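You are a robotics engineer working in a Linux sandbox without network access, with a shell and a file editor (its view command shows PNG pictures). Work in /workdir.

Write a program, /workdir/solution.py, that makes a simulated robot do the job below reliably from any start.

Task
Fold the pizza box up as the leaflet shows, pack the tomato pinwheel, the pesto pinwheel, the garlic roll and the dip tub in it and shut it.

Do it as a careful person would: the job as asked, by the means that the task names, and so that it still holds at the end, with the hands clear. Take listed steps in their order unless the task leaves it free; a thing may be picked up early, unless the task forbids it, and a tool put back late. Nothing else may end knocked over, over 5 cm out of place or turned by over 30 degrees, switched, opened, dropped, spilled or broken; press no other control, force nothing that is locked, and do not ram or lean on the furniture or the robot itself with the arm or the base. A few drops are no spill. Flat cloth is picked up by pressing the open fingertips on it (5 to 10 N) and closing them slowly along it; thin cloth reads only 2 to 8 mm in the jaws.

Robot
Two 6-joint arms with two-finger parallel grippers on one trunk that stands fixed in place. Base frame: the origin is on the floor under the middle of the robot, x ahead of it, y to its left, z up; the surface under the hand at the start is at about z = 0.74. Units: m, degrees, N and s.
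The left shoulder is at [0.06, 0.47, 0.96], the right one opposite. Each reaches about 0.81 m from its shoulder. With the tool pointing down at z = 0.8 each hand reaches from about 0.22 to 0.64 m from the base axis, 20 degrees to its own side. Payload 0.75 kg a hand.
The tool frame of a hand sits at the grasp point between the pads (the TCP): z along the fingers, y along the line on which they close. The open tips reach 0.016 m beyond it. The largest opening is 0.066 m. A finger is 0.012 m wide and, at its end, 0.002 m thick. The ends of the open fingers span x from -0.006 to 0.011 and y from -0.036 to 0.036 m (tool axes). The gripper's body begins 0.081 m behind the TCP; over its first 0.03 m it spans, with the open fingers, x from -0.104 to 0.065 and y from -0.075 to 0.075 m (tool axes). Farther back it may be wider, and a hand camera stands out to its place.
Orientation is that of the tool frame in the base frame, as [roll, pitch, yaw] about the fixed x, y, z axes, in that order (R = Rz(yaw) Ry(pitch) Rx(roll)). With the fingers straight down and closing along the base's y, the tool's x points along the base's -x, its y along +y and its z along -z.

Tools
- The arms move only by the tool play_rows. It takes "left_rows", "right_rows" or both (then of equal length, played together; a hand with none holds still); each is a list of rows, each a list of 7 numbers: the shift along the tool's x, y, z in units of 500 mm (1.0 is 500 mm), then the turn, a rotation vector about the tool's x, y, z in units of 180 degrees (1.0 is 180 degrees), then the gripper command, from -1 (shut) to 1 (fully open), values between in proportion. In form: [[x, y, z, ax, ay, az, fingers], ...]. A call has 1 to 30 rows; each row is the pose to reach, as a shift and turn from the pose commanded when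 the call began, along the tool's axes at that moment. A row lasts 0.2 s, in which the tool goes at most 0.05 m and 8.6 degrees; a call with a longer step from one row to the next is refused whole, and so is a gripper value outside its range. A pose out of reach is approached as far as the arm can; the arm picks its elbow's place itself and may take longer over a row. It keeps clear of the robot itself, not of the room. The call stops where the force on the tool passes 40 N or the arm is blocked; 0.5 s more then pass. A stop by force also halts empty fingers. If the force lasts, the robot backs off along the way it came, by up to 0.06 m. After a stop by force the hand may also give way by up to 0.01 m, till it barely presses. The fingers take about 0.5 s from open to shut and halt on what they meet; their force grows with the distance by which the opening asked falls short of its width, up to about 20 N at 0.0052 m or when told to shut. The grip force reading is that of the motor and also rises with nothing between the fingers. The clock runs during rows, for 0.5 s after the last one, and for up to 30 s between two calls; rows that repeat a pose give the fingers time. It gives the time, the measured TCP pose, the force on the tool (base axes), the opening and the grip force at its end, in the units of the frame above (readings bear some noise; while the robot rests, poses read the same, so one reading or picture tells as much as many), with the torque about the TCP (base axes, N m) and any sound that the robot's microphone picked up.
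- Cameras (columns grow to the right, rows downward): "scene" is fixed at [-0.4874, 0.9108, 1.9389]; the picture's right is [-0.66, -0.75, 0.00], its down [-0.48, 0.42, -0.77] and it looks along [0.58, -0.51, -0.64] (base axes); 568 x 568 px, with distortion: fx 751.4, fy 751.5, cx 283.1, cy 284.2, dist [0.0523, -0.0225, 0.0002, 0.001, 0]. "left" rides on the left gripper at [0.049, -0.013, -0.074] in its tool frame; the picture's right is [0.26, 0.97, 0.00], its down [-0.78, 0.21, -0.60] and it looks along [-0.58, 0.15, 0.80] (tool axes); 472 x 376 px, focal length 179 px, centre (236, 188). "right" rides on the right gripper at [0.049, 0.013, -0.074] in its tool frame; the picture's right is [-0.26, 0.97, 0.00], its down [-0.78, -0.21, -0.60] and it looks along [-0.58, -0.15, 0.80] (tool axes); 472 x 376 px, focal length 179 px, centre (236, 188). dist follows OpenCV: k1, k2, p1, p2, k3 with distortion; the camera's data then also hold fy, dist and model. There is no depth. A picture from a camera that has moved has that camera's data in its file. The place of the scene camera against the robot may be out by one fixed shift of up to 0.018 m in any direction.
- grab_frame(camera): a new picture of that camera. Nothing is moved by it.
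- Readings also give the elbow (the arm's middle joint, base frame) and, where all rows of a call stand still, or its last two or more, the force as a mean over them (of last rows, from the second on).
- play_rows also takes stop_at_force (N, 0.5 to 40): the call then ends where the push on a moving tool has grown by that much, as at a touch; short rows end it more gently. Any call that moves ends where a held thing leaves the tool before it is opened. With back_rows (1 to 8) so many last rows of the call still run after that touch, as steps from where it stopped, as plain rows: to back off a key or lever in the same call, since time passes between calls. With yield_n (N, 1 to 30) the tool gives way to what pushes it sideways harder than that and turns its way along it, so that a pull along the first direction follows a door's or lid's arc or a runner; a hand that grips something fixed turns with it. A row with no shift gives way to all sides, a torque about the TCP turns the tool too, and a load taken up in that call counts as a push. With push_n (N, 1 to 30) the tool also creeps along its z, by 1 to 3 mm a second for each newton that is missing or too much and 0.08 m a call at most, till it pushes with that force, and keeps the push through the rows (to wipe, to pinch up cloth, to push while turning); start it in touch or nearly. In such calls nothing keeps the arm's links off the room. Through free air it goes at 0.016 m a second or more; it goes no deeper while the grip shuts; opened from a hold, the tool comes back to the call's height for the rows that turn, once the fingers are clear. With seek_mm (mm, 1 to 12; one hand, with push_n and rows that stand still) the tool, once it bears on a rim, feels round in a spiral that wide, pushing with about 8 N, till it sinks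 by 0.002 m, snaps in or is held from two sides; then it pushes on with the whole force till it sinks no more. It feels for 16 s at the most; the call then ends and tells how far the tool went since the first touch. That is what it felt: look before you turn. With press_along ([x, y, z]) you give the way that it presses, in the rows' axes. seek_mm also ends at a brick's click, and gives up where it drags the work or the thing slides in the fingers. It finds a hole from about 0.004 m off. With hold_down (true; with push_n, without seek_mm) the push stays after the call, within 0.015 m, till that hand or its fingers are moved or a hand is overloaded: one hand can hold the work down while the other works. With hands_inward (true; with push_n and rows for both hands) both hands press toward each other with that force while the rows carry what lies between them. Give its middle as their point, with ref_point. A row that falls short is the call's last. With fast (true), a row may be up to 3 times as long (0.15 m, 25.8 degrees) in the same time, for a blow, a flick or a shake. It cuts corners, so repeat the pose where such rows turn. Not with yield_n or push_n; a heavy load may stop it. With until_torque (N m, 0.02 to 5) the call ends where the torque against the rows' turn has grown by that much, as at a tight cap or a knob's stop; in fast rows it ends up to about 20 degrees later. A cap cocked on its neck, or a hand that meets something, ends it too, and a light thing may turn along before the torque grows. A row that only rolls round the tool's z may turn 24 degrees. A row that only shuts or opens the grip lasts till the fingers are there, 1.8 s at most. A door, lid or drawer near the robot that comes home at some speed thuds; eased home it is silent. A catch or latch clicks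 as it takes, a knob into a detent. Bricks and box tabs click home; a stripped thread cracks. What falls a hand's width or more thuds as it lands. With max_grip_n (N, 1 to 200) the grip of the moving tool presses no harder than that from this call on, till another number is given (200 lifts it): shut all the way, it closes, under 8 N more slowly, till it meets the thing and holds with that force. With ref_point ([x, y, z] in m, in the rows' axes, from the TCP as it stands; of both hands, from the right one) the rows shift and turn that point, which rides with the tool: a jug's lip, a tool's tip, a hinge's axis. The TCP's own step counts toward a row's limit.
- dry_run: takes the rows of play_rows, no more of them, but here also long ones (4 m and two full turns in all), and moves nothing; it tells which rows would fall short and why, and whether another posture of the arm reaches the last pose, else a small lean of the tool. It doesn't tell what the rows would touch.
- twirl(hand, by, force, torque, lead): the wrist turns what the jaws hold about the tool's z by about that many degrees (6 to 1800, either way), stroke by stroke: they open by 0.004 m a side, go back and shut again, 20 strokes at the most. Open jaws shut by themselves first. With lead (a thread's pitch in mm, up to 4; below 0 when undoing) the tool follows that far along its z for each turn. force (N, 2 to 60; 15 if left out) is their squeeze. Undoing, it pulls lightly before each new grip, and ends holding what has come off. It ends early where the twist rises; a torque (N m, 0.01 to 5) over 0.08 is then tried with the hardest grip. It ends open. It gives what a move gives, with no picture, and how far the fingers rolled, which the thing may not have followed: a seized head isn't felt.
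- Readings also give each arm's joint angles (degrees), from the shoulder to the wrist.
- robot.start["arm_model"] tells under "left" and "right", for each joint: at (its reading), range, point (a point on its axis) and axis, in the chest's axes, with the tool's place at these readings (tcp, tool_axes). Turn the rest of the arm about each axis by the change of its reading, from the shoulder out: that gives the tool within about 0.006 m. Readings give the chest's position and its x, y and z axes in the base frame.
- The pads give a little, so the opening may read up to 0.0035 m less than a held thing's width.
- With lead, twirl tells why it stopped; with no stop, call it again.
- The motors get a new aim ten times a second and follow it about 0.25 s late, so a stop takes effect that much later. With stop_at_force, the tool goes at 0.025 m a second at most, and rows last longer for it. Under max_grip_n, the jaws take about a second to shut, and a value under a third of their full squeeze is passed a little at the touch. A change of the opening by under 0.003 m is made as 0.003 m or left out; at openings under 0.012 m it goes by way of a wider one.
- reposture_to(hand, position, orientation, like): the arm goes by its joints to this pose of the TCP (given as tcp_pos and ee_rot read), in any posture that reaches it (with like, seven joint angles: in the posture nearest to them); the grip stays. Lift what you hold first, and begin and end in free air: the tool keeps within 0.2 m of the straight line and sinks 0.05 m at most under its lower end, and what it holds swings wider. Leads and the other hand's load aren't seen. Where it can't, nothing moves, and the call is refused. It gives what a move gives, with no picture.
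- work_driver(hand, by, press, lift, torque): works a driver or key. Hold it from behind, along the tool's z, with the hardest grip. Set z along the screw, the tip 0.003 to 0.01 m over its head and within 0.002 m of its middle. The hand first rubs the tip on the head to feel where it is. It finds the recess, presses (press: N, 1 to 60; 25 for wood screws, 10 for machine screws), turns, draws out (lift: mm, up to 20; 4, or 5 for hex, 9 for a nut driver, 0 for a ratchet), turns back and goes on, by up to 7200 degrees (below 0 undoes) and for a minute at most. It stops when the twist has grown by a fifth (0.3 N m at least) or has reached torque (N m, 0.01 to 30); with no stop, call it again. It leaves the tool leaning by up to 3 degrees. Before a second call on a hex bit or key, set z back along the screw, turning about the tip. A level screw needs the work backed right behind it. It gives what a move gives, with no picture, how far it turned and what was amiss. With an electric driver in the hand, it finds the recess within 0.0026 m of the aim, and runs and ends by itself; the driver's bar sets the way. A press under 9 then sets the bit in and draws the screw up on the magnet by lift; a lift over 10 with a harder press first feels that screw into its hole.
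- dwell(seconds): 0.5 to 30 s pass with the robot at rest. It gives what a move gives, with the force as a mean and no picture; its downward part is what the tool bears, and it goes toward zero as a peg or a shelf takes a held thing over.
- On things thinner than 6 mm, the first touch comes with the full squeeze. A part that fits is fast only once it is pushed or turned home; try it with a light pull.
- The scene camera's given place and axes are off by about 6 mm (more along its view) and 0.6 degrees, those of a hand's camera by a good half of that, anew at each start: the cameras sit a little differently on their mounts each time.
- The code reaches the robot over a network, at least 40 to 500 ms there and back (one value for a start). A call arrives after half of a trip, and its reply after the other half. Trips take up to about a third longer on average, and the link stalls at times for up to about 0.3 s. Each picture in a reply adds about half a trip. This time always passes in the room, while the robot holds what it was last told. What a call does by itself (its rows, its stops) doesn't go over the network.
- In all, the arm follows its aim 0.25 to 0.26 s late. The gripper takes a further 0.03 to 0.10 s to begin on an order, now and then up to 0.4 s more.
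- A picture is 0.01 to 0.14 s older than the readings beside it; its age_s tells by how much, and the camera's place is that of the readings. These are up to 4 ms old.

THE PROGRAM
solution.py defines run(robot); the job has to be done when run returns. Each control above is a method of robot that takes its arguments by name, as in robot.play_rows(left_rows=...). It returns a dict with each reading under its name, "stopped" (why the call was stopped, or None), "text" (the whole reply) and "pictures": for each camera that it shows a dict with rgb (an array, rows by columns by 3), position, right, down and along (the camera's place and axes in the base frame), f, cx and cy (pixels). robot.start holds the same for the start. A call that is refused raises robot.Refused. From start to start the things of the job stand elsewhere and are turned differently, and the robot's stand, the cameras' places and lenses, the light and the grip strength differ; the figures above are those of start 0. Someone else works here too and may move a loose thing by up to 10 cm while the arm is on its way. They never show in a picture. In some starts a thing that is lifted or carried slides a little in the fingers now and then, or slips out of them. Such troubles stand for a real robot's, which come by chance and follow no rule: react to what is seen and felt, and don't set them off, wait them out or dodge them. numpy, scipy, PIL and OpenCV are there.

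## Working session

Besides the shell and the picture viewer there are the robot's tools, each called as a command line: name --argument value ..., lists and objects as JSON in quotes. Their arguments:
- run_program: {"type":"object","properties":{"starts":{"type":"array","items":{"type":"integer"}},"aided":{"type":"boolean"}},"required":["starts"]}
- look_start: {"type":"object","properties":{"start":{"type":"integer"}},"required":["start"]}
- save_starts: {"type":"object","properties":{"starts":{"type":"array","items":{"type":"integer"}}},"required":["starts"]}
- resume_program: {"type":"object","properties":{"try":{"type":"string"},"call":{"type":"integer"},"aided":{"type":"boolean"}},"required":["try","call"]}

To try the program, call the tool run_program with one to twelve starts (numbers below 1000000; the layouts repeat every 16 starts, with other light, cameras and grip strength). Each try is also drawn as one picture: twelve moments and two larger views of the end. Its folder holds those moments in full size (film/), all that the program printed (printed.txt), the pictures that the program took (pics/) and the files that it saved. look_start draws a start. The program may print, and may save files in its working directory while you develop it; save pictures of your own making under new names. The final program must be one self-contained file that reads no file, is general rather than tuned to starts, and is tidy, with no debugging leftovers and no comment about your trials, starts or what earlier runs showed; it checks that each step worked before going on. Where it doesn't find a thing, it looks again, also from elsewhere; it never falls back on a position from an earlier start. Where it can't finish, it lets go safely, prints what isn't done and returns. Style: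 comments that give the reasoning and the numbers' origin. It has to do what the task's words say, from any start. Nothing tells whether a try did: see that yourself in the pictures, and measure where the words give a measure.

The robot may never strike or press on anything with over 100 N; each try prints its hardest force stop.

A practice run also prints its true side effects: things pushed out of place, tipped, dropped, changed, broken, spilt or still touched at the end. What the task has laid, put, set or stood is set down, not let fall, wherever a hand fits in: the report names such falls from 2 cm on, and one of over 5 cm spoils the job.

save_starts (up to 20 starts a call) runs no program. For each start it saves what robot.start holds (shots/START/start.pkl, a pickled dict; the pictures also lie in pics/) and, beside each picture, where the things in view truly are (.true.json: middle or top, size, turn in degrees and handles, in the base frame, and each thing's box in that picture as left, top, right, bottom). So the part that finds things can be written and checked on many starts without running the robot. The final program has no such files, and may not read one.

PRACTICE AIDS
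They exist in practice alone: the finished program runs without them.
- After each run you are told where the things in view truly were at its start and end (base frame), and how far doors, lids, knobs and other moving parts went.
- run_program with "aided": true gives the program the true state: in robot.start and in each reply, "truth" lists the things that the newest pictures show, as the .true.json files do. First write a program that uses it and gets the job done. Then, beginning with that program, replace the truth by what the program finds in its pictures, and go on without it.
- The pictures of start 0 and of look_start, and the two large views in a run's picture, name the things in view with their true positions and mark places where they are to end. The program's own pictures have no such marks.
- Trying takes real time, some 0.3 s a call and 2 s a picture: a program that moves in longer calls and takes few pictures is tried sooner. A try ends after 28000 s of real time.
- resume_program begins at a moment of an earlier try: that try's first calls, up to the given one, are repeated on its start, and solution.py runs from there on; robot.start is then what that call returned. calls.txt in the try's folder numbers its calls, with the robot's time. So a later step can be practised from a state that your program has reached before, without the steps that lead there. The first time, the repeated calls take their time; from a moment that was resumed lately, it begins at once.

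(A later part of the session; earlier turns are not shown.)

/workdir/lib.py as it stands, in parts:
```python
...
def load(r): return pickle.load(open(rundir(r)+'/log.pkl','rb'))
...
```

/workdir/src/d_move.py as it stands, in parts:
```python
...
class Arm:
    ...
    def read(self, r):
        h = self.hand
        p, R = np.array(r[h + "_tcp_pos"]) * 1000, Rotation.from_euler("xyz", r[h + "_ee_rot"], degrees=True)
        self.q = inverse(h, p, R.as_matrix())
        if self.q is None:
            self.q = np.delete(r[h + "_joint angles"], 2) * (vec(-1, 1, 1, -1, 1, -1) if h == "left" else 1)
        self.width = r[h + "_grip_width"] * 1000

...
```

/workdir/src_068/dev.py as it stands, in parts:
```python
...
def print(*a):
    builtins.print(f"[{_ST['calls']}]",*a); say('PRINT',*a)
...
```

```bash
cd /workdir && sed -n 320,622p src/f_job.py
```

```text
            raise Trouble("the lid lies on the table")

    def lid_flap(self, again, name, hand, end, place):
        """Hook a flap of the floating lid, pin the lid down and bend the flap over to `end`."""
        s = {"far wing": 1, "near wing": -1, "flap": 0}[name]
        # The wings have to find their way in by themselves; the flap is pushed in later.
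        least = kept(end) - (12 if s else 28)
        if again and self.measure(name, self.angle(name)) > least + 5:
            return
        if self.angle("back") < 4.5:
            self.float_lid(again)
        if norm(self.est.box()[1][:2] - place[:2]) > 25 or abs(wrap(self.yaw() - place[2])) > 5:
            self.park("right")
            self.grip_front()
            self.carry("left", *place)
            self.let_go("left")
        # As the pin presses it down, the lid slides off the finger's ramp by some 4 mm.
        spare = 9 + 2 * again
        if s:
            along = AWAY[hand]
            y, leans = -220 - 5 * along[1], (-15, 0, 15, 30, 40, 50)
            hooks = [Hook(hand, (s * 77.3, y), s * X, 40.7, 30, along, lean, spare) for lean in leans]
            # In line with the hook, or the lid would turn about the pin.
            spots = [(-s * x, y + along[1] * dy) for x in (-5, 10) for dy in (25, 40)]
        else:
            hooks = [Hook(hand, (0, -299), -Y, 41.3, 30, X, lean, spare) for lean in (-30, -15, 0, 15, 30)]
            spots = [(0, -170), (0, -190), (0, -210)]
        hook = hooks[self.stance(hand, [[h.at(56, 55), h.at(48, 0)] + h.path(30, end, 0, 4) for h in hooks])]
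        self.go(hand, hook.at(56, 70))
        self.recheck()
        self.get_under(hook, 10)
        self.pin(OTHER[hand], spots, hook.path(20, end))
        self.crease(hook, name, end, 4.5)
        self.est.expect("back", 8, 3)
        self.park(hand)
        self.confirm(name, kept(end), least)

    # ---- packing

    def slot(self, name):
        B, c = self.est.box()
        return c + B @ vec(*FOOD[name][2], CARD)

    def see_food(self, cam, name, around, span, refuted=()):
        """Where the middle of a food's underside is: in the box, on the lid, on the board or on the table."""
        taken = [*refuted, *(self.slot(other) for other in self.packed if other != name)]
        place = spot_food(cam, name, around, span, taken)
        if place is None:
            return None
        B, c = self.est.box()
        x, y, _ = B.T @ (place - c)
        if abs(x) < 80 and -300 < y < 84:
            place[2] = TABLE + CARD + max(0, -86.5 - y) * sin(self.angle("back"))
        else:
            u = cam.project(place + [35 * vec(cos(a), sin(a), 0) for a in range(0, 360, 10)])
            wood, grey = cam.sample(cam.warm, u, 0) > 0.4, cam.sample(cam.card, u, 0) < -0.5
            place[2] = BOARD if wood.sum() > grey.sum() else TABLE
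        return spot_food(cam, name, place, 16, taken)

    def seek_food(self, name, refuted):
        """Look from above, leaving out the places where a closer look has shown that it is not."""
        for x, y in LOOKOUTS:
            away = vec(x, y, 0) - SHOULDER["left"]
            self.travel("left", vec(x, y, TABLE + 185), tool(atan2(away[1], away[0]), 4), OPEN)
            cam = self.look("left")
            place = self.see_food(cam, name, vec(x + 20, y, BOARD), 200, refuted)
            if place is not None:
                return place, cam
        raise Trouble(f"the {name} is not to be seen")

    def food_grip(self, name, place, cam):
        """Tool axes for taking and for setting down: as upright as reach allows, the fingers clear of the rest."""
        arm, away, best = self.arm["left"], place - SHOULDER["left"], None
        others = [spot_food(cam, other, place, 90, [place]) for other in FOOD if other != name]
        others = np.array([(*p + 12 * UP, FOOD_RADIUS) for p in others if p is not None] + [(0, 0, 0, 0)])
        self.shape = {k: v for k, v in self.est.panels().items() if k not in ("base", "back", "lid")}
        for lean, swerve in product(range(0, 37, 6), (0, 22, -22, 45, -45, 68, -68, 90)):
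            R, Q = tool(atan2(away[1], away[0]) + swerve, lean), self.est.box()[0] @ tool(FOOD[name][3], lean)
            poses = (place + 7 * UP, R), (place + 75 * UP, R), (self.slot(name) + 75 * UP, Q)
            if all(arm.reaches(*pose) and arm.joints_for(*pose)[2] > 46 for pose in poses):
                fingers = balls("left", arm.joints_for(*poses[0]), OPEN)[:10]
                clear = min(4, apart(fingers, others), self.distances(fingers)["box"] + 6)
                score = clear - lean / 10 - abs(swerve) / 50
                if best is None or score > best[0]:
                    best = score, R, Q
        if best is None:
            raise Trouble(f"the {name} is out of reach")
        return best[1:]

    def pack(self, again, name):
        arm, refuted = self.arm["left"], []
        if again or not self.packed:
            self.park("right")
            self.park("left")
        self.survey()
        place, cam = self.seek_food(name, refuted)
        # It may be moved while the hand is on its way, so the hand goes down only once a look from close by agrees.
        for _ in range(6):
            if name in self.packed and norm(place - self.slot(name)) < 10:
                return
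            R, Q = self.food_grip(name, place, cam)
            low = UP * (5 + tip_drop(R))
            self.travel("left", place + low + 55 * UP, R, OPEN, rest=1)
            cam = self.look("left")
            aimed_at, place = place, self.see_food(cam, name, place, 120)
            if place is None:
                refuted.append(aimed_at)
                place, cam = self.seek_food(name, refuted)
            elif norm(place - aimed_at) < 12:
                break
        else:
            raise Trouble(f"the {name} doesn't keep still")
        self.packed.discard(name)
        self.move(step=8, left=[(place + low + 40 * UP, R), (place + low, R)], rest=1)
        # Dough keeps a dent from 7 N on.
        self.play({"left": [(arm.goal, 0)] * 4}, max_grip_n=4)
        holding = lambda: abs(arm.width - FOOD[name][1]) < 11
        if not holding():
            raise Trouble(f"the fingers have missed the {name}")
        # Over the 54 mm front wall, with a margin for sag and for sliding in the fingers.
        over = lambda p: vec(*p[:2], TABLE + 70) + low
        to = self.slot(name)
        try:
            self.move(step=14, left=[(over(place), R), (over(to), Q)])
            self.move(step=7, left=[(to + low, Q)], rest=1)
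        except Trouble:
            # Empty jaws take a second to shut. Whatever still keeps them open is put back, not let fall.
            self.took(self.robot.dwell(seconds=1.5))
            if holding():
                self.move(step=8, left=[(over(arm.pose()[0]), R), (over(place), R), (place + low, R)])
            raise
        self.packed.add(name)
        self.play({"left": [(arm.goal, min(OPEN, max(arm.width, FOOD[name][1]) + 9))] * 2})
        self.move(step=10, left=[(to + low - Q[:, 2] * 40, Q), (over(to), Q, OPEN)], options={"max_grip_n": 200})
        if spot_food(self.look("left"), name, to, 12) is None:
            raise Trouble(f"the {name} is not in its place")

    # ---- shutting

    def on_lid(self, back, lid, reach, force):
        """The right's open fingertips side by side on the lid's outside, `reach` from its hinge."""
        R, t = fold({"back": back, "lid": lid})["lid"]
        A = jaws(X, 0, Y, 45)
        return R @ vec(0, -136.6 - reach, -5 * abs(R[:, 2] @ A[:, 0])) + t, A, 50, R[:, 2] * force

    def astride(self, lid, push):
        """One fingertip 7 mm from the hinge, where the back bears it, and one farther up the lid.

        The first keeps the light box from sliding, and the hand's tilt alone sets the lid's angle."""
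        R, t = fold({"back": 90, "lid": lid})["lid"]
        return R @ vec(0, -136.6 - 7 - OPEN / 2, 0) + t, jaws(Y, 90 - lid, X, 0), OPEN, push

    def on_flap(self, lid, flap, reach, force):
        """The left's open fingertips side by side on the flap's outside, `reach` from its crease."""
        R, t = fold({"back": 89, "lid": lid + 1, "flap": flap})["flap"]
        A = jaws(X, 0, -Y, 50)
        return R @ vec(0, -299 - reach, 0) + t + 5 * A[:, 0], A, 50, R[:, 2] * force

    def square_ears(self):
        """A back ear that a finger has brushed stays out, and the back would jam under it. So push both in."""
        R = jaws(X, 0, Y, 25)
        self.go("right", (vec(0, -118, 80), R, OPEN))
        self.recheck()
        self.slide(8, rest=1, right=[(vec(0, -116, 28), R), (vec(0, -95, 28), R), (vec(0, -76, 28), R, OPEN, 3 * Y)])
        self.slide(10, right=[(vec(0, -100, 30), R, OPEN, NONE), (vec(0, -112, 90), R)])

    def raise_lid(self):
        """Stand the back up, then bring the lid over till its wings are inside; the left holds the box."""
        self.grip_far("left", 45, 45)
        self.carry("left", 395, -35, 5)
        self.upright("left", 89, 4)
        back, lid = self.angle("back"), self.angle("lid")
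        if lid > 30:
            # Pushed anywhere but at its hinge, a lid that is creased already would jam its wings on the ears.
            self.let_go("left")
            fence = self.on_flap(0, 0, 0, 0)[1]
            self.go("left", (vec(0, 115, 45), fence, 50))
            self.slide(8, left=[(vec(0, 90, 28), fence, 50, -Y)])
            p, R, gap, _ = self.on_lid(back, lid, 12, 0)
            self.go("right", (p - 25 * Y, R, gap))
            self.slide(5, right=[self.on_lid(a, lid, 12, 3) for a in np.linspace(back, 91, 5)])
            return self.slide(8, right=[self.astride(lid + 4, vec(0, 2, -3))])
        if back < 25:
            self.square_ears()
            R = self.on_lid(0, 0, 0, 0)[1]
            self.go("right", (vec(0, -325, 60), R, 50))
            self.recheck()
            self.slide(8, right=[(vec(0, y, tip_drop(R) + 2.5), R) for y in (-315, -290)])
            path = [self.on_lid(a, min(a - 5, 10), 148, 0.6) for a in np.linspace(max(10, back), 60, 6)]
        else:
            self.go("right", self.on_lid(back - 18, lid, 135, 0))
            path = [self.on_lid(back, lid, 135, 0.6)]
        path += [self.on_lid(a, max(lid, 10), reach, 0.8) for a, reach in ((70, 135), (80, 118), (91, 100))]
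        self.slide(12, right=path)
        self.est.shaken(3, 2)
        self.see_lid(90, 10)
        if self.angle("back") < 70:
            raise Trouble("the back doesn't rise")
        # Farther down than 43 degrees, the flap would meet the left hand.
        self.slide(8, right=[self.on_lid(91, max(lid, a), 100, 1.2) for a in (25, 42)])
        self.slide(8, right=[self.astride(43, vec(0, 2, -3))])
        p, R = self.here("left")
        self.slide(8, left=[(p, R, 0, NONE), (p, R, 16), (p - R[:, 2] * 60, R), (p - R[:, 2] * 60 + 50 * Y, R)])
        self.held = None

    def see_lid(self, *expected):
        """How far back and lid are folded together: 180 when shut."""
        states = expected, (88, 91), (85, 80), (88, 68), (52, 52), (52, 25), (30, 5), (8, 0), (12, 60), (12, 110)
        self.survey(*({"back": back, "lid": lid} for back, lid in states))
        return self.angle("back") + self.angle("lid")

    def tuck(self):
        """At a lid angle of 66 the flap's edge is 20 mm over the front wall; from 98 degrees on it clears that wall."""
        hold = vec(0, 2, -6)
        self.slide(6, right=[self.astride(a, hold) for a in (58, 66)])
        self.est.expect("back", 90, 1)
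        self.est.expect("lid", 66, 3)
        self.est.shaken(3, 2)
        first = min(self.angle("flap"), 70) - 18
        p, R = self.on_flap(66, first, 34, 0)[:2]
        self.go("left", (p + vec(0, 25, 10), R, 50))
        self.recheck()
        if self.angle("lid") < 55:
            raise Trouble("the lid doesn't come down")
        self.slide(5, left=[self.on_flap(66, a, 33, f) for a, f in ((first, 0), (80, 1), (95, 2), (114, 3))])
        # Both hands go down together; the left's tips slide up the flap to stay over the front wall.
        for lid, flap, reach in ((72, 114, 30), (77, 112, 23), (80, 108, 15)):
            self.slide(3, left=[self.on_flap(lid, flap, reach, 3)], right=[self.astride(lid, hold)])
        self.slide(8, left=[(vec(0, 125, 85), R, 50, NONE)])
        self.slide(4, rest=3, right=[self.astride(91.5, hold)])
        self.slide(6, rest=3, right=[self.astride(66, hold)])
        self.est.expect("flap", 88, 1)
        if self.see_lid(88, 91) < 174:
            self.est.expect("flap", 50, 10)
            return False
        return True

    def shut(self, again):
        """The flap is pushed in past the front wall. It then springs against that wall, which keeps the lid shut."""
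        if again:
            if self.see_lid(self.angle("back"), self.angle("lid")) > 174:
                return
            self.measure("flap", self.angle("flap"))
        if self.angle("back") + self.angle("lid") < 130:
            self.raise_lid()
        else:
            self.go("right", self.astride(self.angle("lid") - 10, NONE))
        if not any(self.tuck() for _ in range(3)):
            raise Trouble("the flap doesn't go in")
        self.lift("right")
        self.robot.dwell(seconds=3)
        self.est.shaken(4, 2)
        if self.see_lid(88, 91) < 174:
            self.est.expect("flap", 55, 10)
            raise Trouble("the lid has sprung open")

    # ---- all of it

    def steps(self):
        yield "finding the blank", self.find_blank
        yield "the far side", self.far_side
        yield "the near side", self.near_side
        for end, step in (("back", self.back_ear), ("front", self.front_ear)):
            for side in ("near", "far"):
                yield f"the {side} {end} ear", partial(step, side=side)
        yield "raising the front wall", self.raise_front
        yield "locking the front wall", self.lock_front
        yield "floating the lid", self.float_lid
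        # The wings have to rest square to pass inside the sides, so they are creased flat.
        # The flap is bent less, as its spring is needed.
        for name, hand, end, place in (("near wing", "left", 172, (438, 55, -3)),
                                       ("far wing", "right", 172, (425, 55, -12)),
                                       ("flap", "right", 125, (425, 55, -12))):
            yield "the " + name, partial(self.lid_flap, name=name, hand=hand, end=end, place=place)
        for name in FOOD:
            yield "packing the " + name, partial(self.pack, name=name)
        yield "shutting the lid", self.shut

    def attempt(self, title, step):
        """Do a step; after trouble, take the hands out and begin it again."""
        for again in range(TRIES):
            try:
                if again:
                    self.held = None
                    self.withdraw()
                    self.est.shaken(5, 3)
                step(again)
                return True
            except (Trouble, self.robot.Refused) as why:
                print(f"{title}: {why}")
        return False


def run(robot):
    job = Job(robot)
    left = list(job.steps())
    with suppress(Trouble, robot.Refused):
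        job.withdraw()
        while left and job.attempt(*left[0]):
            left.pop(0)
    with suppress(Trouble, robot.Refused):
        job.withdraw()
    print("Not done: " + ", ".join(title for title, _ in left) if left else "The box is folded, packed and shut.")
```

```bash
cd /workdir && cat src/c_est.py
```

```text
# ---------------------------------------------------------------- seeing

# A hull round one finger of the shut hand, a little wider than its outline in the pictures: tool axes, from the tip.
FINGER = np.array([(7, -1, 1), (7, 4, 1), (-6, -1, 1), (19, -1, -50), (21, 30, -45), (25, 35, -85), (-25, -1, -85)])


class Camera:
    """A picture with the place it was taken from."""

    def __init__(self, name, pic, q=None):
        self.name, self.q = name, q
        self.given = (np.array(pic["position"]) * 1000, np.array([pic["right"], pic["down"], pic["along"]]).T)
        self.p, self.R = self.given
        self.f = vec(pic["f"], pic.get("fy", pic["f"]))
        self.centre = vec(pic["cx"], pic["cy"]) - 0.5
        self.dist = np.array(pic["dist"]) if "dist" in pic else None
        im = cv2.GaussianBlur(np.asarray(pic["rgb"], np.float32), (0, 0), 0.7)
        self.light, self.brown = im.mean(2), im[..., 0] - im[..., 2]
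        # Log ratios of the colours don't change in a shadow. The grey table gives the colour cast.
        red, green, blue = np.log(im + 4).transpose(2, 0, 1)
        grey = (abs(red - blue) < 0.2) & (self.light > 60)
        self.warm, self.red = (c - (np.median(c[grey]) if grey.any() else 0) for c in (red - blue, red - green))
        # 1 for card (warm 0.53, red 0.2), -1 for grey, 0 for wood (red 0.37) and for the black robot.
        self.card = np.where(self.warm > 0.27, (self.red < 0.3) & (self.light > 25), -1.0 * (self.light > 62))
        self.card = self.card.astype(np.float32)

    def hide(self, spheres):
        """Leave out an arm: its shiny parts would pass for table, and its dark ones, lit by the card, for card."""
        depth = (spheres[:, :3] - self.p) @ self.R[:, 2]
        behind = np.zeros(self.card.shape, np.uint8)
        for u, r, d in zip(self.project(spheres[:, :3]), spheres[:, 3], depth):
            if d > 1.5 * r:
                cv2.circle(behind, np.clip(u, -9999, 9999).astype(int).tolist(), int(1.25 * r * self.f[0] / d), 1, -1)
        self.card[(behind > 0) & ((self.card < 0) | (self.light < 62))] = 0

    def hide_fingers(self, tips, R, gap):
        """The same for the hand that carries the camera."""
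        for side in (1, -1):
            corners = self.project((FINGER + Y * gap / 2) * vec(1, side, 1) @ R.T + tips)
            cv2.fillConvexPoly(self.card, cv2.convexHull(corners.astype(np.int32)), 0)

    def project(self, P):
        Q = (P - self.p) @ self.R
        x = Q[..., :2] / np.maximum(Q[..., 2:], 1.0)
        if self.dist is not None:
            k1, k2, p1, p2, k3 = self.dist
            r2, a, b = np.minimum((x * x).sum(-1, keepdims=True), 1), x[..., :1], x[..., 1:]
            x = x * (1 + r2 * (k1 + r2 * (k2 + r2 * k3))) + np.concatenate(
                [2 * p1 * a * b + p2 * (r2 + 2 * a * a), p1 * (r2 + 2 * b * b) + 2 * p2 * a * b], -1)
        return x * self.f + self.centre

    def sample(self, image, u, outside=np.nan):
        return map_coordinates(image, [u[..., 1], u[..., 0]], order=1, cval=outside)


# Layout of the estimate: for each arm 6 joint offsets, 2 flexes under weight and the camera's seat
# (shift, turn); the scene camera's seat; the box's x, y, table height and yaw; one angle a crease.
ARM_AT = {"left": 0, "right": 14}
SCENE_AT, BOX_AT, CREASE_AT = 28, 34, 38
STATE = CREASE_AT + len(NAMES)
# From this angle on a crease can stand against the table like a cut edge.
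SHARP_CREASE = 50
# Three straight edges of each open fingertip, in tool axes: a point, the next one, and one inside the finger.
FINGER_EDGES = np.array([[(a + d * k) * side, (a + d * (k + 0.02)) * side, vec(2.5, 36, 4) * side]
                         for a, d in ((vec(-2.5, 33, 16), vec(9.8, 0, 0)), (vec(7.3, 35.1, 16), vec(4.2, 8.4, -20)),
                                      (vec(-2.5, 33, 16), vec(-6, 1.6, -20)))
                         for k in (0.15, 0.3, 0.5, 0.7, 0.85) for side in (vec(1, 1, 1), vec(1, -1, 1))])


class Estimate:
    """All that is only known from pictures, as one Gaussian, updated picture by picture."""

    def __init__(self):
        self.forget()

    def forget(self):
        """The spreads cover the stated errors: 2 to 6 degrees at the tool, up to 18 mm for the scene camera."""
        arm = [0.8, 0.5, 0.5, 2.2, 1.3, 3.0, 0.05, 0.1, 3, 3, 3, 0.4, 0.4, 0.4]
        spread = vec(*arm, *arm, 12, 12, 12, 0.7, 0.7, 0.7, 20, 20, 0.5, 4, *[0.02] * len(NAMES))
        self.x, self.C = np.zeros(STATE), np.diag(spread ** 2)
        # The search for the blank starts from the middle of the table between the arms.
        self.x[BOX_AT:BOX_AT + 3] = 470, 0, TABLE

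    def joint_error(self, hand, q, x=None):
        x = (self.x if x is None else x)[ARM_AT[hand]:]
        return x[:6] + vec(0, x[6], x[7], 0, 0, 0) * weight_torque(hand, q)

    def box(self, x=None):
        x = self.x if x is None else x
        return Rz(x[BOX_AT + 3]), x[BOX_AT:BOX_AT + 3].copy()

    def angles(self, x=None):
        return dict(zip(NAMES, (self.x if x is None else x)[CREASE_AT:STATE]))

    def panels(self, x=None):
        return fold(self.angles(x), *self.box(x))

    def reset(self, i, value, spread):
        self.x[i] = value
        self.C[i, :] = self.C[:, i] = 0
        self.C[i, i] = spread ** 2

    def expect(self, name, angle, spread):
        self.reset(CREASE_AT + NAMES.index(name), angle, spread)

    def shaken(self, shift, yaw):
        for i, s in ((0, shift), (1, shift), (3, yaw)):
            self.C[BOX_AT + i, BOX_AT + i] += s * s

    def moved(self, x, y, yaw, spread):
        self.x[BOX_AT:BOX_AT + 2], self.x[BOX_AT + 3] = (x, y), yaw
        self.shaken(spread, spread / 2 + 1)

    def seat(self, cam, x):
        """Put the camera where x says (x[STATE:] is this picture's own small error).

        Returns the screws (index, turn axis, point, shift) by which the entries of x move it."""
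        p, R = cam.given
        eye, none = np.eye(3), np.zeros(3)
        if cam.name == "scene":
            i, pivot, frame, screws = SCENE_AT, p, eye, []
        else:
            a = ARM_AT[cam.name]
            p0, R0 = forward(cam.name, cam.q)[:2]
            pivot, frame, axes, at = forward(cam.name, cam.q + self.joint_error(cam.name, cam.q, x))
            p, R, i = pivot + frame @ R0.T @ (p - p0), frame @ R0.T @ R, a + 8
            load = weight_torque(cam.name, cam.q)
            screws = [(a + j, axes[j], at[j], none) for j in range(6)]
            screws += [(a + 5 + j, axes[j] * load[j], at[j], none) for j in (1, 2)]
        for first, axes in ((i, frame), (STATE, eye)):
            p, R = p + axes @ x[first:first + 3], turn(axes @ x[first + 3:first + 6]) @ R
            screws += [(first + j, none, p, axes[:, j]) for j in range(3)]
            screws += [(first + 3 + j, axes[:, j], p, none) for j in range(3)]
        cam.p, cam.R = p, R
        return screws

    def place(self, cam):
        self.seat(cam, np.r_[self.x, np.zeros(6)])
        return cam

    def rims(self, cam, x):
        """The rim samples on the faces that look toward the camera: places and outward normals."""
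        panels = self.panels(x)
        P, N = np.zeros((len(EDGE_PANEL), 3)), np.zeros((len(EDGE_PANEL), 3))
        facing = np.zeros(len(EDGE_PANEL))
        for k, name in enumerate(NAMES):
            R, t = panels[name]
            m = EDGE_PANEL == k
            mid = EDGE_PLACE[m] @ R[:, :2].T + R[:, 2] * CARD / 2 + t
            facing[m] = (cam.p - mid) @ R[:, 2] / np.linalg.norm(cam.p - mid, axis=1)
            P[m] = mid + np.outer(np.sign(facing[m]), R[:, 2] * CARD / 2)
            N[m] = EDGE_NORMAL[m] @ R[:, :2].T
        return panels, P, N, facing

    @staticmethod
    def crossings(cam, panels, P):
        """For the sight line to each point: is card in front of it, is card behind it?"""
        ray = P - cam.p
        depth = np.linalg.norm(ray, axis=1)
        before, behind = np.zeros(len(P), bool), np.zeros(len(P), bool)
        for name, (R, t) in panels.items():
            o, d = (cam.p - t) @ R, ray @ R
            s = (CARD / 2 - o[2]) / np.where(abs(d[:, 2]) < 1e-6, 1e-6, d[:, 2])
            hit = (s > 0) & inside(PANELS[name][3], o[:2] + s[:, None] * d[:, :2])
            before |= hit & (s * depth < depth - 2)
            behind |= hit & (s * depth >= depth - 2)
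        return before, behind

    def fit_fingers(self, cam):
        """The open fingertips in a hand's own picture tell how its camera is shifted on its mount."""
        p, R = forward(cam.name, cam.q)[:2]
        cam.p, cam.R = cam.given
        shift, light = np.zeros(3), np.log(cam.light + 10)
        for step, count in ((1, 11), (0.25, 4)):
            shifts = shift + step * np.array(list(product(range(-count, count + 1), repeat=3)))
            u, ahead, within = np.moveaxis(cam.project((FINGER_EDGES - shifts[:, None, None]) @ R.T + p), 2, 0)
            n = (ahead - u)[..., ::-1] * [1, -1]
            n *= np.sign(((u - within) * n).sum(-1, keepdims=True)) / np.linalg.norm(n, axis=-1, keepdims=True)
            contrast = (cam.sample(light, u + n, 0) - cam.sample(light, u - n, 0)).mean(1)
            shift = shifts[contrast.argmax()]
        if contrast.max() > 0.3:
            for k in range(3):
                self.reset(ARM_AT[cam.name] + 8 + k, shift[k], 0.6)

    def search(self, cams, span, turns, gain=0.06):
        """Try the box at every 4 mm within `span` and at these yaws; move it if it covers card far better there.

        Returns whether it moved, and the share of its area that is now seen on card, summed over the cameras."""
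        panels, cell, storey = fold(self.angles()), 4.0, 12.0
        P = np.concatenate([FACES[name] @ R.T + t for name, (R, t) in panels.items()])
        level = np.round((P[:, 2] - 2) / storey).clip(0).astype(int)
        m, n = int(span / cell), int(np.hypot(*P[:, :2].T).max() / cell) + 2
        ticks, (_, c) = np.arange(-m - n, m + n + 1) * cell, self.box()
        maps = np.zeros((level.max() + 1, len(ticks), len(ticks)), np.float32)
        for k, cam in product(set(level), cams):
            grid = np.stack(np.meshgrid(ticks, ticks, 2 + k * storey, indexing="ij"), -1)[:, :, 0] + c
            maps[k] += cam.sample(cam.card, cam.project(grid), 0) * ((grid - cam.p) @ cam.R[:, 2] > 25)
        windows = sliding_window_view(maps, (2 * m + 1, 2 * m + 1), (1, 2))
        yaws = self.x[BOX_AT + 3] + np.r_[0, turns]
        scores = np.array([windows[(level, *(np.round((P @ Rz(yaw).T)[:, :2] / cell).astype(int) + n).T)].mean(0)
                           for yaw in yaws])
        k, i, j = np.unravel_index(scores.argmax(), scores.shape)
        moved = scores.max() > scores[0, m - 1:m + 2, m - 1:m + 2].max() + gain
        if moved:
            self.reset(BOX_AT, c[0] + (i - m) * cell, 8)
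            self.reset(BOX_AT + 1, c[1] + (j - m) * cell, 8)
            self.reset(BOX_AT + 3, wrap(yaws[k]), 3)
        return moved, scores.max()

    def apparent(self, cam):
        """Where this camera alone would put the box."""
        alone = deepcopy(self)
        alone.search([cam], 120, (), gain=0)
        return alone.box()[1]

    def aim_scene(self, cam, apparent):
        """Turn the scene camera so that what it saw at `apparent` lies where the hands found the box."""
        by = np.degrees(np.cross(unit(apparent - cam.p), unit(self.box()[1] - cam.p)))
        for k in range(3):
            self.reset(SCENE_AT + 3 + k, by[k], 0.4)

    def choose(self, cams, options):
        """Of some sets of crease angles, the one whose outline covers most card and least table.

        A rim as wide as the estimate's error, 2.5 mm, doesn't count against any. The first set is
        the expected one, and stands unless another is better by 500 square mm."""
        scores = np.zeros(len(options))
        scores[0] = 500
        for k, option in enumerate(options):
            panels = fold({**self.angles(), **option}, *self.box())
            outlines = [RIMS[name] @ R.T + t for name, (R, t) in panels.items()]
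            for cam in cams:
                covered = np.zeros(cam.card.shape, np.uint8)
                for P in outlines:
                    cv2.fillPoly(covered, [np.clip(cam.project(P) * 4, -40000, 40000).astype(np.int32)], 1, shift=2)
                at = next(iter(option))
                R, t = self.panels()[at]
                pixel = norm(R @ RIMS[at].mean(0) + t - cam.p) / cam.f[0]
                rim = np.ones((2 * round(2.5 / pixel) + 1,) * 2)
                scores[k] += pixel ** 2 * (np.sum(cam.card[cv2.dilate(covered, rim) > 0] > 0)
                                           - np.sum(cam.card[cv2.erode(covered, rim) > 0] < 0))
        return options[scores.argmax()]

    def update(self, cam, rounds=7):
        """Pull the estimate onto the card's edges in a picture. Returns (matched, expected) samples."""
        own = [0.2] * 3 + [0.01] * 3 if cam.name == "scene" else [0.7] * 3 + [0.15] * 3
        prior = np.r_[self.x, np.zeros(6)]
        C = np.zeros((STATE + 6, STATE + 6))
        C[:STATE, :STATE], C[STATE:, STATE:] = self.C, np.diag(vec(*own) ** 2)
        info, x, wide = np.linalg.inv(C), prior.copy(), C
        level = np.percentile(cam.brown, 92)
        # A crease shows as an edge once it is well folded. It belongs to the later of its two panels.
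        cut = (EDGE_BEYOND < 0) | (self.x[CREASE_AT + np.maximum(EDGE_PANEL, EDGE_BEYOND)] > SHARP_CREASE)
        robot = cv2.dilate((cv2.blur(cam.light, (7, 7)) < 48).astype(np.float32), np.ones((5, 5)))
        for k in range(rounds):
            screws = self.seat(cam, x)
            panels, P, N, facing = self.rims(cam, x)
            u = cam.project(P)
            ok = cut & ((P - cam.p) @ cam.R[:, 2] > 25) & (abs(facing) > 0.12)
            ok &= cam.sample(robot, u, 1) == 0
            i = np.flatnonzero(ok)
            before, behind = self.crossings(cam, panels, P[i] + N[i] * 1.5)
            i = i[~before & ~behind]
            P, N, u = P[i], N[i], u[i]
            if len(i) < 8:
                return 0, len(i)
            D = np.stack([cam.project(P + e * 0.1) - u for e in np.eye(3)], -1) * 10
            tangent = np.cross(np.array([panels[n][0][:, 2] for n in NAMES])[EDGE_PANEL[i]], N)
            n = np.einsum("nij,nj->ni", D, tangent)[:, ::-1] * [1, -1]
            n /= np.linalg.norm(n, axis=1)[:, None] + 1e-9
            n *= np.sign(np.einsum("ni,nij,nj->n", n, D, N))[:, None]
            g = np.einsum("ni,nij->nj", n, D)
            J = np.zeros((len(i), STATE + 6))
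            swing = lambda axis, at: (g * np.cross(np.radians(axis), P - at)).sum(1)
            for j, axis, at, shift in screws:
                J[:, j] = -swing(axis, at) - g @ shift
            J[:, BOX_AT:BOX_AT + 3] = g
            J[:, BOX_AT + 3] = swing(UP, x[BOX_AT:BOX_AT + 3])
            for j, name in enumerate(NAMES):
                R, t = panels[name]
                J[:, CREASE_AT + j] = swing(R @ PANELS[name][2], R @ PANELS[name][1] + t) * MOVED_BY[EDGE_PANEL[i], j]
            # Search as far as the doubt that is left; it is narrowed from round to round.
            reach = np.clip(2.5 * np.sqrt(((J @ wide) * J).sum(1)), 2.5, 30)
            s = np.arange(-np.ceil(reach.max()) - 1.5, np.ceil(reach.max()) + 1.6, 0.5)
            line = u[:, None] + s[:, None] * n[:, None]
            profile = cam.sample(cam.brown, line)
            fall, s = np.nan_to_num(profile[:, :-4] - profile[:, 4:]), s[2:-2]
            fall[cam.sample(robot, line[:, 2:-2], 1) > 0] = 0
            best = np.argmax(fall * np.exp(-0.4 * (s / reach[:, None]) ** 2) * (abs(s) <= reach[:, None]), 1)
            best, row = np.clip(best, 1, len(s) - 2), np.arange(len(i))
            a, b, c = fall[row, best - 1], fall[row, best], fall[row, best + 1]
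            miss = s[best] + 0.5 * np.clip((a - c) / (2 * np.minimum(a - 2 * b + c, -1e-6)), -1, 1)
            found = (b > 0.2 * level) & (a > 0) & (c > 0)
            step, scale = np.zeros(STATE + 6), np.maximum(0.6, reach / 5)
            for _ in range(5):
                # Neighbouring samples share their errors, so four of them count as one.
                w = found / (1 + ((miss - J @ step) / scale) ** 2) ** 1.5 / scale ** 2 / 4
                H = info + J.T @ (J * w[:, None])
                step = np.linalg.solve(H, J.T @ (w * miss) + info @ (prior - x))
            x = x + step
            post = np.linalg.inv(H)
            wide = post + C * 0.3 ** (k + 1)
        good = found & (abs(miss - J @ step) < 1.2)
        self.seat(cam, x)
        self.x, self.C = x[:STATE], (post + post.T)[:STATE, :STATE] / 2
        return int(good.sum()), len(i)
```

```bash
cd /workdir && ls runs | tail -30; ls runs/078*1103*; cat runs/078*1103*/printed.txt; head -30 runs/078*1103*/log.txt; head -20 runs/078*1103*/calls.txt; cat lint.py; cat sm.sh
```

```text
068_start1001
068_start1002
068_start1003
068_start1004
068_start1005
068_start1006
068_start1007
068_start1008
068_start1009
068_start1010
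068_start1011
069_start1002
069_start1007
069_start1009
070_start1007
071_start1007
072_start1007
073_start1007
074_start1007
075_start1002
076_start1007
077_start1007
078_start1100
078_start1101
078_start1102
078_start1103
078_start1104
078_start1105
078_start1106
078_start1107
calls.txt
ck.pkl
film
film.png
log.pkl
log.txt
pics
printed.txt
solution.py
[9] Not done: finding the blank, the far side, the near side, the near back ear, the far back ear, the near front ear, the far front ear, raising the front wall, locking the front wall, floating the lid, the near wing, the far wing, the flap, packing the tomato pinwheel, packing the pesto pinwheel, packing the garlic roll, packing the dip tub, shutting the lid
[1] anchor<withdraw pizza=[462,-59,741,-8] tomat=[397,281,764,0] pesto=[471,328,764,0] garli=[513,251,767,0] dipt=[585,299,767,0] 
[2] withdraw<withdraw l1 w=66.0 F=3  
[3] anchor<park  
[4] park<withdraw r30 w=66.0 F=7  !! stopped in row 30 (right hand): the arm was blocked; the commanded pose is now the measured one ['stopped in row 30 (right hand): the arm was blocked; the commanded pose is now the measured one'] 
[5] anchor<withdraw  
[6] withdraw<withdraw l1 w=66.0 F=3  
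[7] anchor<withdraw  
[8] withdraw<withdraw r1 w=66.0 F=11  
[9] park<withdraw r30 w=66.0 F=2  !! stopped in row 30 (right hand): the arm was blocked; the commanded pose is now the measured one ['stopped in row 30 (right hand): the arm was blocked; the commanded pose is now the measured one'] 
[9] PRINT Not done: finding the blank, the far side, the near side, the near back ear, the far back ear, the near front ear, the far front ear, raising the front wall, locking the front wall, floating the lid, the near wing, the far wing, the flap, packing the tomato pinwheel, packing the pesto pinwheel, packing the garlic roll, packing the dip tub, shutting the lid
1 0.8 s reposture_to
2 1.6 s play_rows
3 2.5 s reposture_to
4 9.6 s play_rows
5 10.4 s reposture_to
6 11.1 s play_rows
7 12.3 s reposture_to
8 13.1 s play_rows
9 20.3 s play_rows
import ast,collections,re
s=open('solution.py').read(); t=ast.parse(s)
words=collections.Counter(re.findall(r'[A-Za-z_]\w*',re.sub(r'""".*?"""|#[^\n]*','',s,flags=re.S)))
for n in ast.walk(t):
    names=[]
    if isinstance(n,(ast.FunctionDef,ast.ClassDef)): names=[n.name]
    elif isinstance(n,(ast.Import,ast.ImportFrom)): names=[a.asname or a.name for a in n.names]
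    elif isinstance(n,ast.Name) and isinstance(n.ctx,ast.Store) and n.id.isupper(): names=[n.id]
    elif isinstance(n,ast.Attribute) and isinstance(n.ctx,ast.Store): names=[n.attr]
    for m in names:
        if words[m]<2 and not m.startswith('__') and m!='run': print('unused',m)
    if isinstance(n,ast.FunctionDef):
        st={x.id for x in ast.walk(n) if isinstance(x,ast.Name) and isinstance(x.ctx,ast.Store)}|{a.arg for a in n.args.args}
        ld={x.id for x in ast.walk(n) if isinstance(x,ast.Name) and isinstance(x.ctx,ast.Load)}
        u=st-ld-{'_','self'}
        if u: print('unused local',n.name,u)
print('long',[i+1 for i,l in enumerate(s.split('\n')) if len(l)>120]); print('blank',[s[:m.start()].count('\n') for m in re.finditer(r'\n{4,}',s)]); print(s.count('\n'),'lines')
#!/bin/bash
# summary of a run: troubles, stops and the last state
for d in runs/$1*; do echo "== $d $(grep -c . $d/calls.txt) calls"; grep -E 'PRINT|Error|passed its limit|out of reach' $d/log.txt | grep -v '!!' | cut -c1-130; grep '== done' $d/log.txt | tail -1 | cut -c1-200; done
```

```bash
cd /workdir && cat > /tmp/a.py <<'E'
import pickle,glob,numpy as np
np.set_printoptions(precision=1,suppress=True,linewidth=200)
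L=pickle.load(open('runs/078_start1103/log.pkl','rb'))
for e in L:
    print(e['call'],e['fn'],e['right_joint angles'],e['right_tcp_pos'],e['right_ee_rot'],e.get('stopped'))
    if 'arm' in e: print('   goal',e['arm']['right'][0],'q',e['arm']['right'][3])
print(sorted(glob.glob('shots/*')))
for f in sorted(glob.glob('shots/*/start.pkl'),key=lambda s:int(s.split('/')[1])):
    d=pickle.load(open(f,'rb'))
    print(f.split('/')[1],d['left_joint angles'],d['right_joint angles'],d['left_tcp_pos'],d['right_tcp_pos'])
print(d['arm_model'])
E
python3 /tmp/a.py
```

```text
1 reposture_to [63.9, 50.4, 0.0, 10.7, 0.0, 120.8, 63.9] [0.291, 0.0016, 1.0509] [-178.3, -0.8, -180.0] None
   goal [ 63.9  50.   11.    0.1 120.7  63.9] q [ 63.9  50.   11.    0.1 120.7  63.9]
2 play_rows [63.9, 50.4, 0.0, 10.7, 0.0, 120.8, 63.9] [0.291, 0.0016, 1.0508] [-178.3, -0.8, -180.0] None
   goal [ 63.9  50.   11.    0.1 120.7  63.9] q [ 63.9  50.4  10.7   0.  120.8  63.9]
3 reposture_to [63.9, 50.3, 0.0, 11.0, 0.0, 120.7, 63.9] [0.291, 0.0015, 1.0506] [-178.2, -0.8, 180.0] None
   goal [ 15.2 -20.2 123.6  -1.   66.7   5.5] q [ 63.9  50.4  10.7   0.  120.8  63.9]
4 play_rows [36.1, 50.8, 0.0, 1.1, -1.1, 127.1, 30.1] [0.4738, -0.1719, 1.0888] [-179.8, 1.4, -174.7] stopped in row 30 (right hand): the arm was blocked; the commanded pose is now the measured one
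   goal [ 15.2 -20.2 123.6  -1.   66.7   5.5] q [ 63.9  50.3  11.    0.  120.7  63.9]
5 reposture_to [36.1, 50.8, 0.0, 1.1, -1.1, 127.1, 30.1] [0.4738, -0.1719, 1.0888] [-179.8, 1.4, -174.7] None
   goal [ 36.1  40.7  21.6  -1.  116.6  30.4] q [ 36.1  40.7  21.6  -1.  116.6  30.4]
6 play_rows [36.1, 50.8, 0.0, 1.1, -1.1, 127.1, 30.1] [0.4738, -0.1719, 1.0887] [-179.7, 1.4, -174.7] None
   goal [ 36.1  40.7  21.6  -1.  116.6  30.4] q [ 36.1  40.7  21.6  -1.  116.6  30.4]
7 reposture_to [36.1, 48.9, 0.0, 5.7, -1.1, 124.9, 30.1] [0.4749, -0.1707, 1.0867] [-179.5, 1.0, -174.6] None
   goal [ 36.2  40.8  21.4  -1.1 116.8  30.4] q [ 36.2  40.8  21.4  -1.1 116.8  30.4]
8 play_rows [36.1, 48.7, 0.0, 3.5, -1.1, 126.1, 30.1] [0.4719, -0.173, 1.0978] [179.9, 2.0, -174.7] None
   goal [ 36.2  40.8  21.4  -1.1 116.8  30.4] q [ 36.2  43.2  17.2  -1.1 119.   30.2]
9 play_rows [26.0, 48.8, 0.0, 1.5, -0.9, 126.8, 17.9] [0.5158, -0.2504, 1.1048] [179.7, 3.0, -172.5] stopped in row 30 (right hand): the arm was blocked; the commanded pose is now the measured one
   goal [ 15.2 -20.2 123.6  -1.   66.7   5.5] q [ 36.2  41.1  18.8  -1.1 118.3  30.3]
['shots/0', 'shots/1', 'shots/10', 'shots/11', 'shots/12', 'shots/13', 'shots/14', 'shots/15', 'shots/2', 'shots/3', 'shots/4', 'shots/5', 'shots/6', 'shots/7', 'shots/8', 'shots/9']
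0 [7.9, -5.1, 0.0, 110.7, -0.1, 75.0, 7.9] [65.0, 42.6, 0.0, 40.7, 0.0, 97.6, 64.9] [0.3768, 0.4265, 0.9836] [0.2885, 0.0212, 0.9758]
1 [32.4, -1.8, 0.0, 102.8, 0.0, 79.5, 32.4] [55.3, 33.3, 0.0, 51.4, 0.0, 96.2, 55.2] [0.3493, 0.2861, 1.0046] [0.3504, -0.0506, 1.0066]
2 [12.0, -2.8, 0.0, 90.0, 0.0, 93.4, 11.9] [56.3, 37.8, 0.0, 49.1, 0.1, 93.9, 56.1] [0.3949, 0.399, 1.0773] [0.3523, -0.0311, 0.9769]
3 [11.1, 10.0, 0.0, 91.0, 0.1, 79.7, 11.0] [56.5, 38.5, 0.0, 48.5, 0.0, 93.8, 56.3] [0.4553, 0.392, 0.9882] [0.3529, -0.0281, 0.9736]
4 [9.0, 3.5, 0.0, 89.0, -0.1, 88.2, 9.0] [61.9, 26.8, 0.0, 51.0, 0.0, 102.9, 61.7] [0.4307, 0.4111, 1.0432] [0.2863, -0.0472, 1.0639]
5 [21.0, 2.8, 0.0, 88.0, -0.1, 90.0, 20.8] [56.4, 38.0, 0.0, 50.4, 0.0, 92.5, 56.4] [0.4069, 0.3375, 1.0531] [0.3522, -0.0297, 0.9684]
6 [30.8, 7.4, 0.0, 85.9, 0.0, 87.3, 30.8] [62.8, 30.6, 0.0, 54.3, 0.1, 95.9, 62.7] [0.3997, 0.2672, 1.0327] [0.2883, -0.025, 1.0149]
7 [6.6, -11.5, 0.0, 100.7, 0.1, 91.4, 6.4] [64.8, 41.1, 0.0, 42.6, 0.1, 97.1, 64.7] [0.3543, 0.4355, 1.0704] [0.2889, 0.0162, 0.98]
8 [38.8, 0.3, 0.0, 87.6, 0.0, 92.7, 38.8] [54.9, 31.3, 0.0, 55.5, 0.1, 94.0, 54.7] [0.3398, 0.2449, 1.0709] [0.3491, -0.058, 1.0024]
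9 [35.6, 4.2, 0.0, 93.4, 0.1, 82.9, 35.5] [54.2, 27.8, 0.0, 58.3, 0.0, 94.8, 54.1] [0.3661, 0.2505, 1.015] [0.3461, -0.0733, 1.0185]
10 [3.6, -8.5, 0.0, 113.9, -0.1, 75.3, 3.4] [56.6, 40.8, 0.0, 38.7, 0.1, 101.4, 56.5] [0.3606, 0.4514, 0.9863] [0.353, -0.0246, 1.0028]
11 [17.0, 7.9, 0.0, 84.1, 0.0, 88.8, 16.9] [56.0, 37.0, 0.0, 45.9, 0.0, 98.0, 55.9] [0.4401, 0.3536, 1.0392] [0.352, -0.0364, 1.0012]
12 [23.0, 2.5, 0.0, 85.6, -0.1, 92.6, 22.9] [63.4, 38.3, 0.0, 32.8, 0.1, 109.7, 63.3] [0.401, 0.3256, 1.0671] [0.29, -0.0107, 1.0559]
13 [12.9, 1.7, 0.0, 91.7, 0.0, 87.2, 12.8] [62.4, 31.1, 0.0, 43.2, 0.0, 106.5, 62.2] [0.4164, 0.3881, 1.0408] [0.2881, -0.0339, 1.0675]
14 [26.9, -6.9, 0.0, 102.7, 0.0, 84.7, 26.8] [55.5, 33.7, 0.0, 53.2, 0.0, 93.9, 55.4] [0.3453, 0.3254, 1.0348] [0.3506, -0.0478, 0.993]
15 [18.6, -4.1, 0.0, 100.0, -0.1, 84.6, 18.6] [56.5, 39.1, 0.0, 44.7, 0.0, 97.2, 56.4] [0.3777, 0.3636, 1.0332] [0.3528, -0.0278, 0.9887]
{'left': {'at': [18.62, -4.12, 0.0, 99.95, -0.14, 84.55, 18.55], 'range': [[-175.0, 175.0], [-104.0, 70.0], [0.0, 0.0], [2.0, 178.0], [-175.0, 175.0], [-105.0, 126.0], [-175.0, 175.0]], 'point': [[0.06, 0.47, -0.048], [0.06, 0.47, 0.0], [0.06, 0.47, 0.0], [0.0959, 0.4579, 0.3035], [0.2844, 0.3944, 0.2832], [0.3787, 0.3626, 0.273], [0.3781, 0.3631, 0.1682]], 'axis': [[0.0, 0.0, -1.0], [0.3193, 0.9477, 0.0], [0.0, 0.0, 0.0], [0.3193, 0.9477, 0.0], [-0.9427, 0.3176, 0.1017], [0.3195, 0.9476, 0.0024], [0.0057, -0.0044, 1.0]], 'slides': [False, False, False, False, False, False, False], 'tcp': [0.3776, 0.3635, 0.0732], 'tool_axes': [[-1.0, 0.0006, 0.0049], [0.0006, 1.0, 0.0044], [-0.0049, 0.0044, -1.0]]}, 'right': {'at': [56.5, 39.06, 0.0, 44.67, 0.03, 97.15, 56.42], 'range': [[-175.0, 175.0], [-104.0, 70.0], [0.0, 0.0], [2.0, 178.0], [-175.0, 175.0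], [-105.0, 126.0], [-175.0, 175.0]], 'point': [[0.06, -0.47, -0.0481], [0.06, -0.47, 0.0], [0.06, -0.47, 0.0], [0.1899, -0.2738, 0.1954], [0.2996, -0.108, 0.2172], [0.3545, -0.0251, 0.2281], [0.3536, -0.0265, 0.1234]], 'axis': [[0.0, 0.0, 1.0], [-0.8338, 0.552, 0.0], [0.0, 0.0, 0.0], [-0.8338, 0.552, 0.0], [0.5487, 0.8289, 0.1091], [-0.8339, 0.552, 0.0005], [-0.009, -0.0127, -0.9999]], 'slides': [False, False, False, False, False, False, False], 'tcp': [0.3528, -0.0277, 0.0284], 'tool_axes': [[-1.0, -0.0006, 0.0082], [-0.0007, 0.9999, -0.0127], [-0.0082, -0.0127, -0.9999]]}}
```

save_starts --starts '[2000,2001,2002,2003,2004,2005,2006,2007,2008,2009,2010,2011,2012,2013,2014,2015,2016,2017,2018,2019]'

```text
shots/2000: start.pkl, pics/000_scene.true.json, pics/000_right.true.json, pics/000_left.true.json
shots/2001: start.pkl, pics/000_scene.true.json, pics/000_right.true.json, pics/000_left.true.json
shots/2002: start.pkl, pics/000_scene.true.json, pics/000_right.true.json, pics/000_left.true.json
shots/2003: start.pkl, pics/000_scene.true.json, pics/000_right.true.json, pics/000_left.true.json
shots/2004: start.pkl, pics/000_scene.true.json, pics/000_right.true.json, pics/000_left.true.json
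shots/2005: start.pkl, pics/000_scene.true.json, pics/000_right.true.json, pics/000_left.true.json
shots/2006: start.pkl, pics/000_scene.true.json, pics/000_right.true.json, pics/000_left.true.json
shots/2007: start.pkl, pics/000_scene.true.json, pics/000_right.true.json, pics/000_left.true.json
shots/2008: start.pkl, pics/000_scene.true.json, pics/000_right.true.json, pics/000_left.true.json
shots/2009: start.pkl, pics/000_scene.true.json, pics/000_right.true.json, pics/000_left.true.json
shots/2010: start.pkl, pics/000_scene.true.json, pics/000_right.true.json, pics/000_left.true.json
shots/2011: start.pkl, pics/000_scene.true.json, pics/000_right.true.json, pics/000_left.true.json
shots/2012: start.pkl, pics/000_scene.true.json, pics/000_right.true.json, pics/000_left.true.json
shots/2013: start.pkl, pics/000_scene.true.json, pics/000_right.true.json, pics/000_left.true.json
shots/2014: start.pkl, pics/000_scene.true.json, pics/000_right.true.json, pics/000_left.true.json
shots/2015: start.pkl, pics/000_scene.true.json, pics/000_right.true.json, pics/000_left.true.json
shots/2016: start.pkl, pics/000_scene.true.json, pics/000_right.true.json, pics/000_left.true.json
shots/2017: start.pkl, pics/000_scene.true.json, pics/000_right.true.json, pics/000_left.true.json
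shots/2018: start.pkl, pics/000_scene.true.json, pics/000_right.true.json, pics/000_left.true.json
shots/2019: start.pkl, pics/000_scene.true.json, pics/000_right.true.json, pics/000_left.true.json
```

```bash
cd /workdir && cat > /tmp/a.py <<'E'
import pickle,glob,numpy as np,json
for f in sorted(glob.glob('shots/2???/start.pkl'),key=lambda s:int(s.split('/')[1])):
    d=pickle.load(open(f,'rb'))
    T={t['name']:t for t in json.load(open(f.replace('start.pkl','pics/000_scene.true.json')))} if 0 else None
    print(f.split('/')[1],d['left_joint angles'],d['right_joint angles'],d['right_tcp_pos'])
print(open('shots/2000/pics/000_scene.true.json').read()[:600])
E
python3 /tmp/a.py
```

```text
2000 [10.3, -7.6, 0.0, 106.7, -0.1, 81.4, 10.1] [64.7, 40.7, 0.0, 43.3, 0.0, 97.0, 64.6] [0.289, 0.0145, 0.9801]
2001 [17.2, -12.5, 0.0, 105.9, 0.0, 87.1, 17.1] [64.0, 36.6, 0.0, 57.4, 0.1, 86.9, 63.8] [0.2887, 0.0002, 0.9444]
2002 [3.8, -8.4, 0.0, 113.4, 0.0, 75.6, 3.7] [64.7, 39.9, 0.0, 51.7, 0.0, 89.3, 64.5] [0.2889, 0.0134, 0.9442]
2003 [26.9, -10.1, 0.0, 110.5, 0.1, 80.0, 26.8] [64.9, 41.1, 0.0, 49.3, 0.0, 90.3, 64.7] [0.289, 0.0184, 0.9448]
2004 [22.6, 6.3, 0.0, 87.1, 0.0, 87.3, 22.5] [63.8, 44.4, 0.0, 20.9, 0.0, 115.5, 63.7] [0.2903, -0.0011, 1.058]
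2005 [15.9, -1.2, 0.0, 89.7, -0.1, 92.1, 15.7] [63.9, 40.0, 0.0, 33.8, 0.1, 107.1, 63.9] [0.2897, 0.0003, 1.0351]
2006 [26.4, 6.7, 0.0, 96.2, -0.1, 77.7, 26.3] [54.1, 27.3, 0.0, 61.0, 0.1, 92.4, 54.0] [0.3457, -0.0746, 1.008]
2007 [27.9, -15.9, 0.0, 113.1, 0.0, 83.3, 27.9] [65.3, 44.1, 0.0, 38.1, 0.1, 98.6, 65.2] [0.2883, 0.0261, 0.9748]
2008 [26.9, -3.1, 0.0, 101.9, -0.1, 81.7, 26.8] [63.7, 35.3, 0.0, 59.9, 0.1, 85.7, 63.5] [0.2894, -0.0058, 0.9442]
2009 [16.6, 17.5, 0.0, 83.8, 0.0, 79.4, 16.5] [61.8, 27.0, 0.0, 49.6, 0.0, 104.2, 61.7] [0.2862, -0.0484, 1.0702]
2010 [12.3, -3.4, 0.0, 105.2, 0.0, 79.0, 12.2] [56.8, 41.7, 0.0, 38.0, 0.1, 101.2, 56.6] [0.3533, -0.0211, 0.9983]
2011 [31.7, 1.9, 0.0, 100.3, 0.0, 78.5, 31.6] [64.2, 42.7, 0.0, 28.3, 0.0, 109.9, 64.1] [0.29, 0.0051, 1.0377]
2012 [28.9, -16.1, 0.0, 109.9, -0.1, 86.7, 28.9] [64.0, 37.4, 0.0, 45.6, 0.1, 97.8, 64.0] [0.2898, 0.0013, 0.9991]
2013 [16.6, -7.5, 0.0, 110.2, 0.0, 77.8, 16.5] [55.5, 34.4, 0.0, 49.1, 0.0, 97.4, 55.3] [0.351, -0.0468, 1.0087]
2014 [39.3, 2.3, 0.0, 92.2, 0.0, 86.2, 39.2] [63.4, 34.2, 0.0, 48.3, 0.0, 98.3, 63.2] [0.2894, -0.0118, 1.014]
2015 [26.2, 4.7, 0.0, 101.1, -0.1, 74.7, 26.1] [62.0, 26.9, 0.0, 54.1, 0.1, 99.7, 61.8] [0.287, -0.0439, 1.0475]
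2016 [11.8, -12.4, 0.0, 103.6, -0.1, 89.5, 11.7] [65.4, 43.8, 0.0, 44.8, 0.1, 92.4, 65.2] [0.2879, 0.0275, 0.9432]
2017 [19.7, 2.8, 0.0, 100.7, 0.0, 77.0, 19.7] [64.4, 39.5, 0.0, 44.2, 0.1, 97.2, 64.3] [0.2893, 0.0098, 0.9871]
2018 [13.9, 1.6, 0.0, 102.8, 0.0, 76.3, 13.8] [56.7, 40.9, 0.0, 38.8, 0.0, 101.3, 56.6] [0.3532, -0.0245, 1.0022]
2019 [25.4, -12.9, 0.0, 103.6, 0.2, 89.8, 25.3] [57.1, 42.2, 0.0, 40.8, 0.0, 97.8, 56.9] [0.3536, -0.0161, 0.9795]
{"time_s": 0.0, "things": [{"name": "pizza box", "centre": [0.477, -0.007, 0.741], "size": [0.163, 0.173, 0.003], "yaw": -158.0, "tilt": 0, "foot_top_z": [0.74, 0.743], "box": [264, 288, 333, 319]}, {"name": "tomato pinwheel", "centre": [0.357, 0.265, 0.764], "size": [0.054, 0.054, 0.024], "yaw": -60.0, "tilt": 0, "foot_top_z": [0.752, 0.776], "box": [258, 355, 277, 373]}, {"name": "pizza box inside", "top": [0.478, -0.008, 0.743], "size": [0.136, 0.136], "yaw": -158.0}, {"name": "pesto pinwheel", "centre": [0.417, 0.329, 0.764], "size": [0.054, 0.054, 0.024], "yaw": 70.0, "tilt": 0, "foot_top
```

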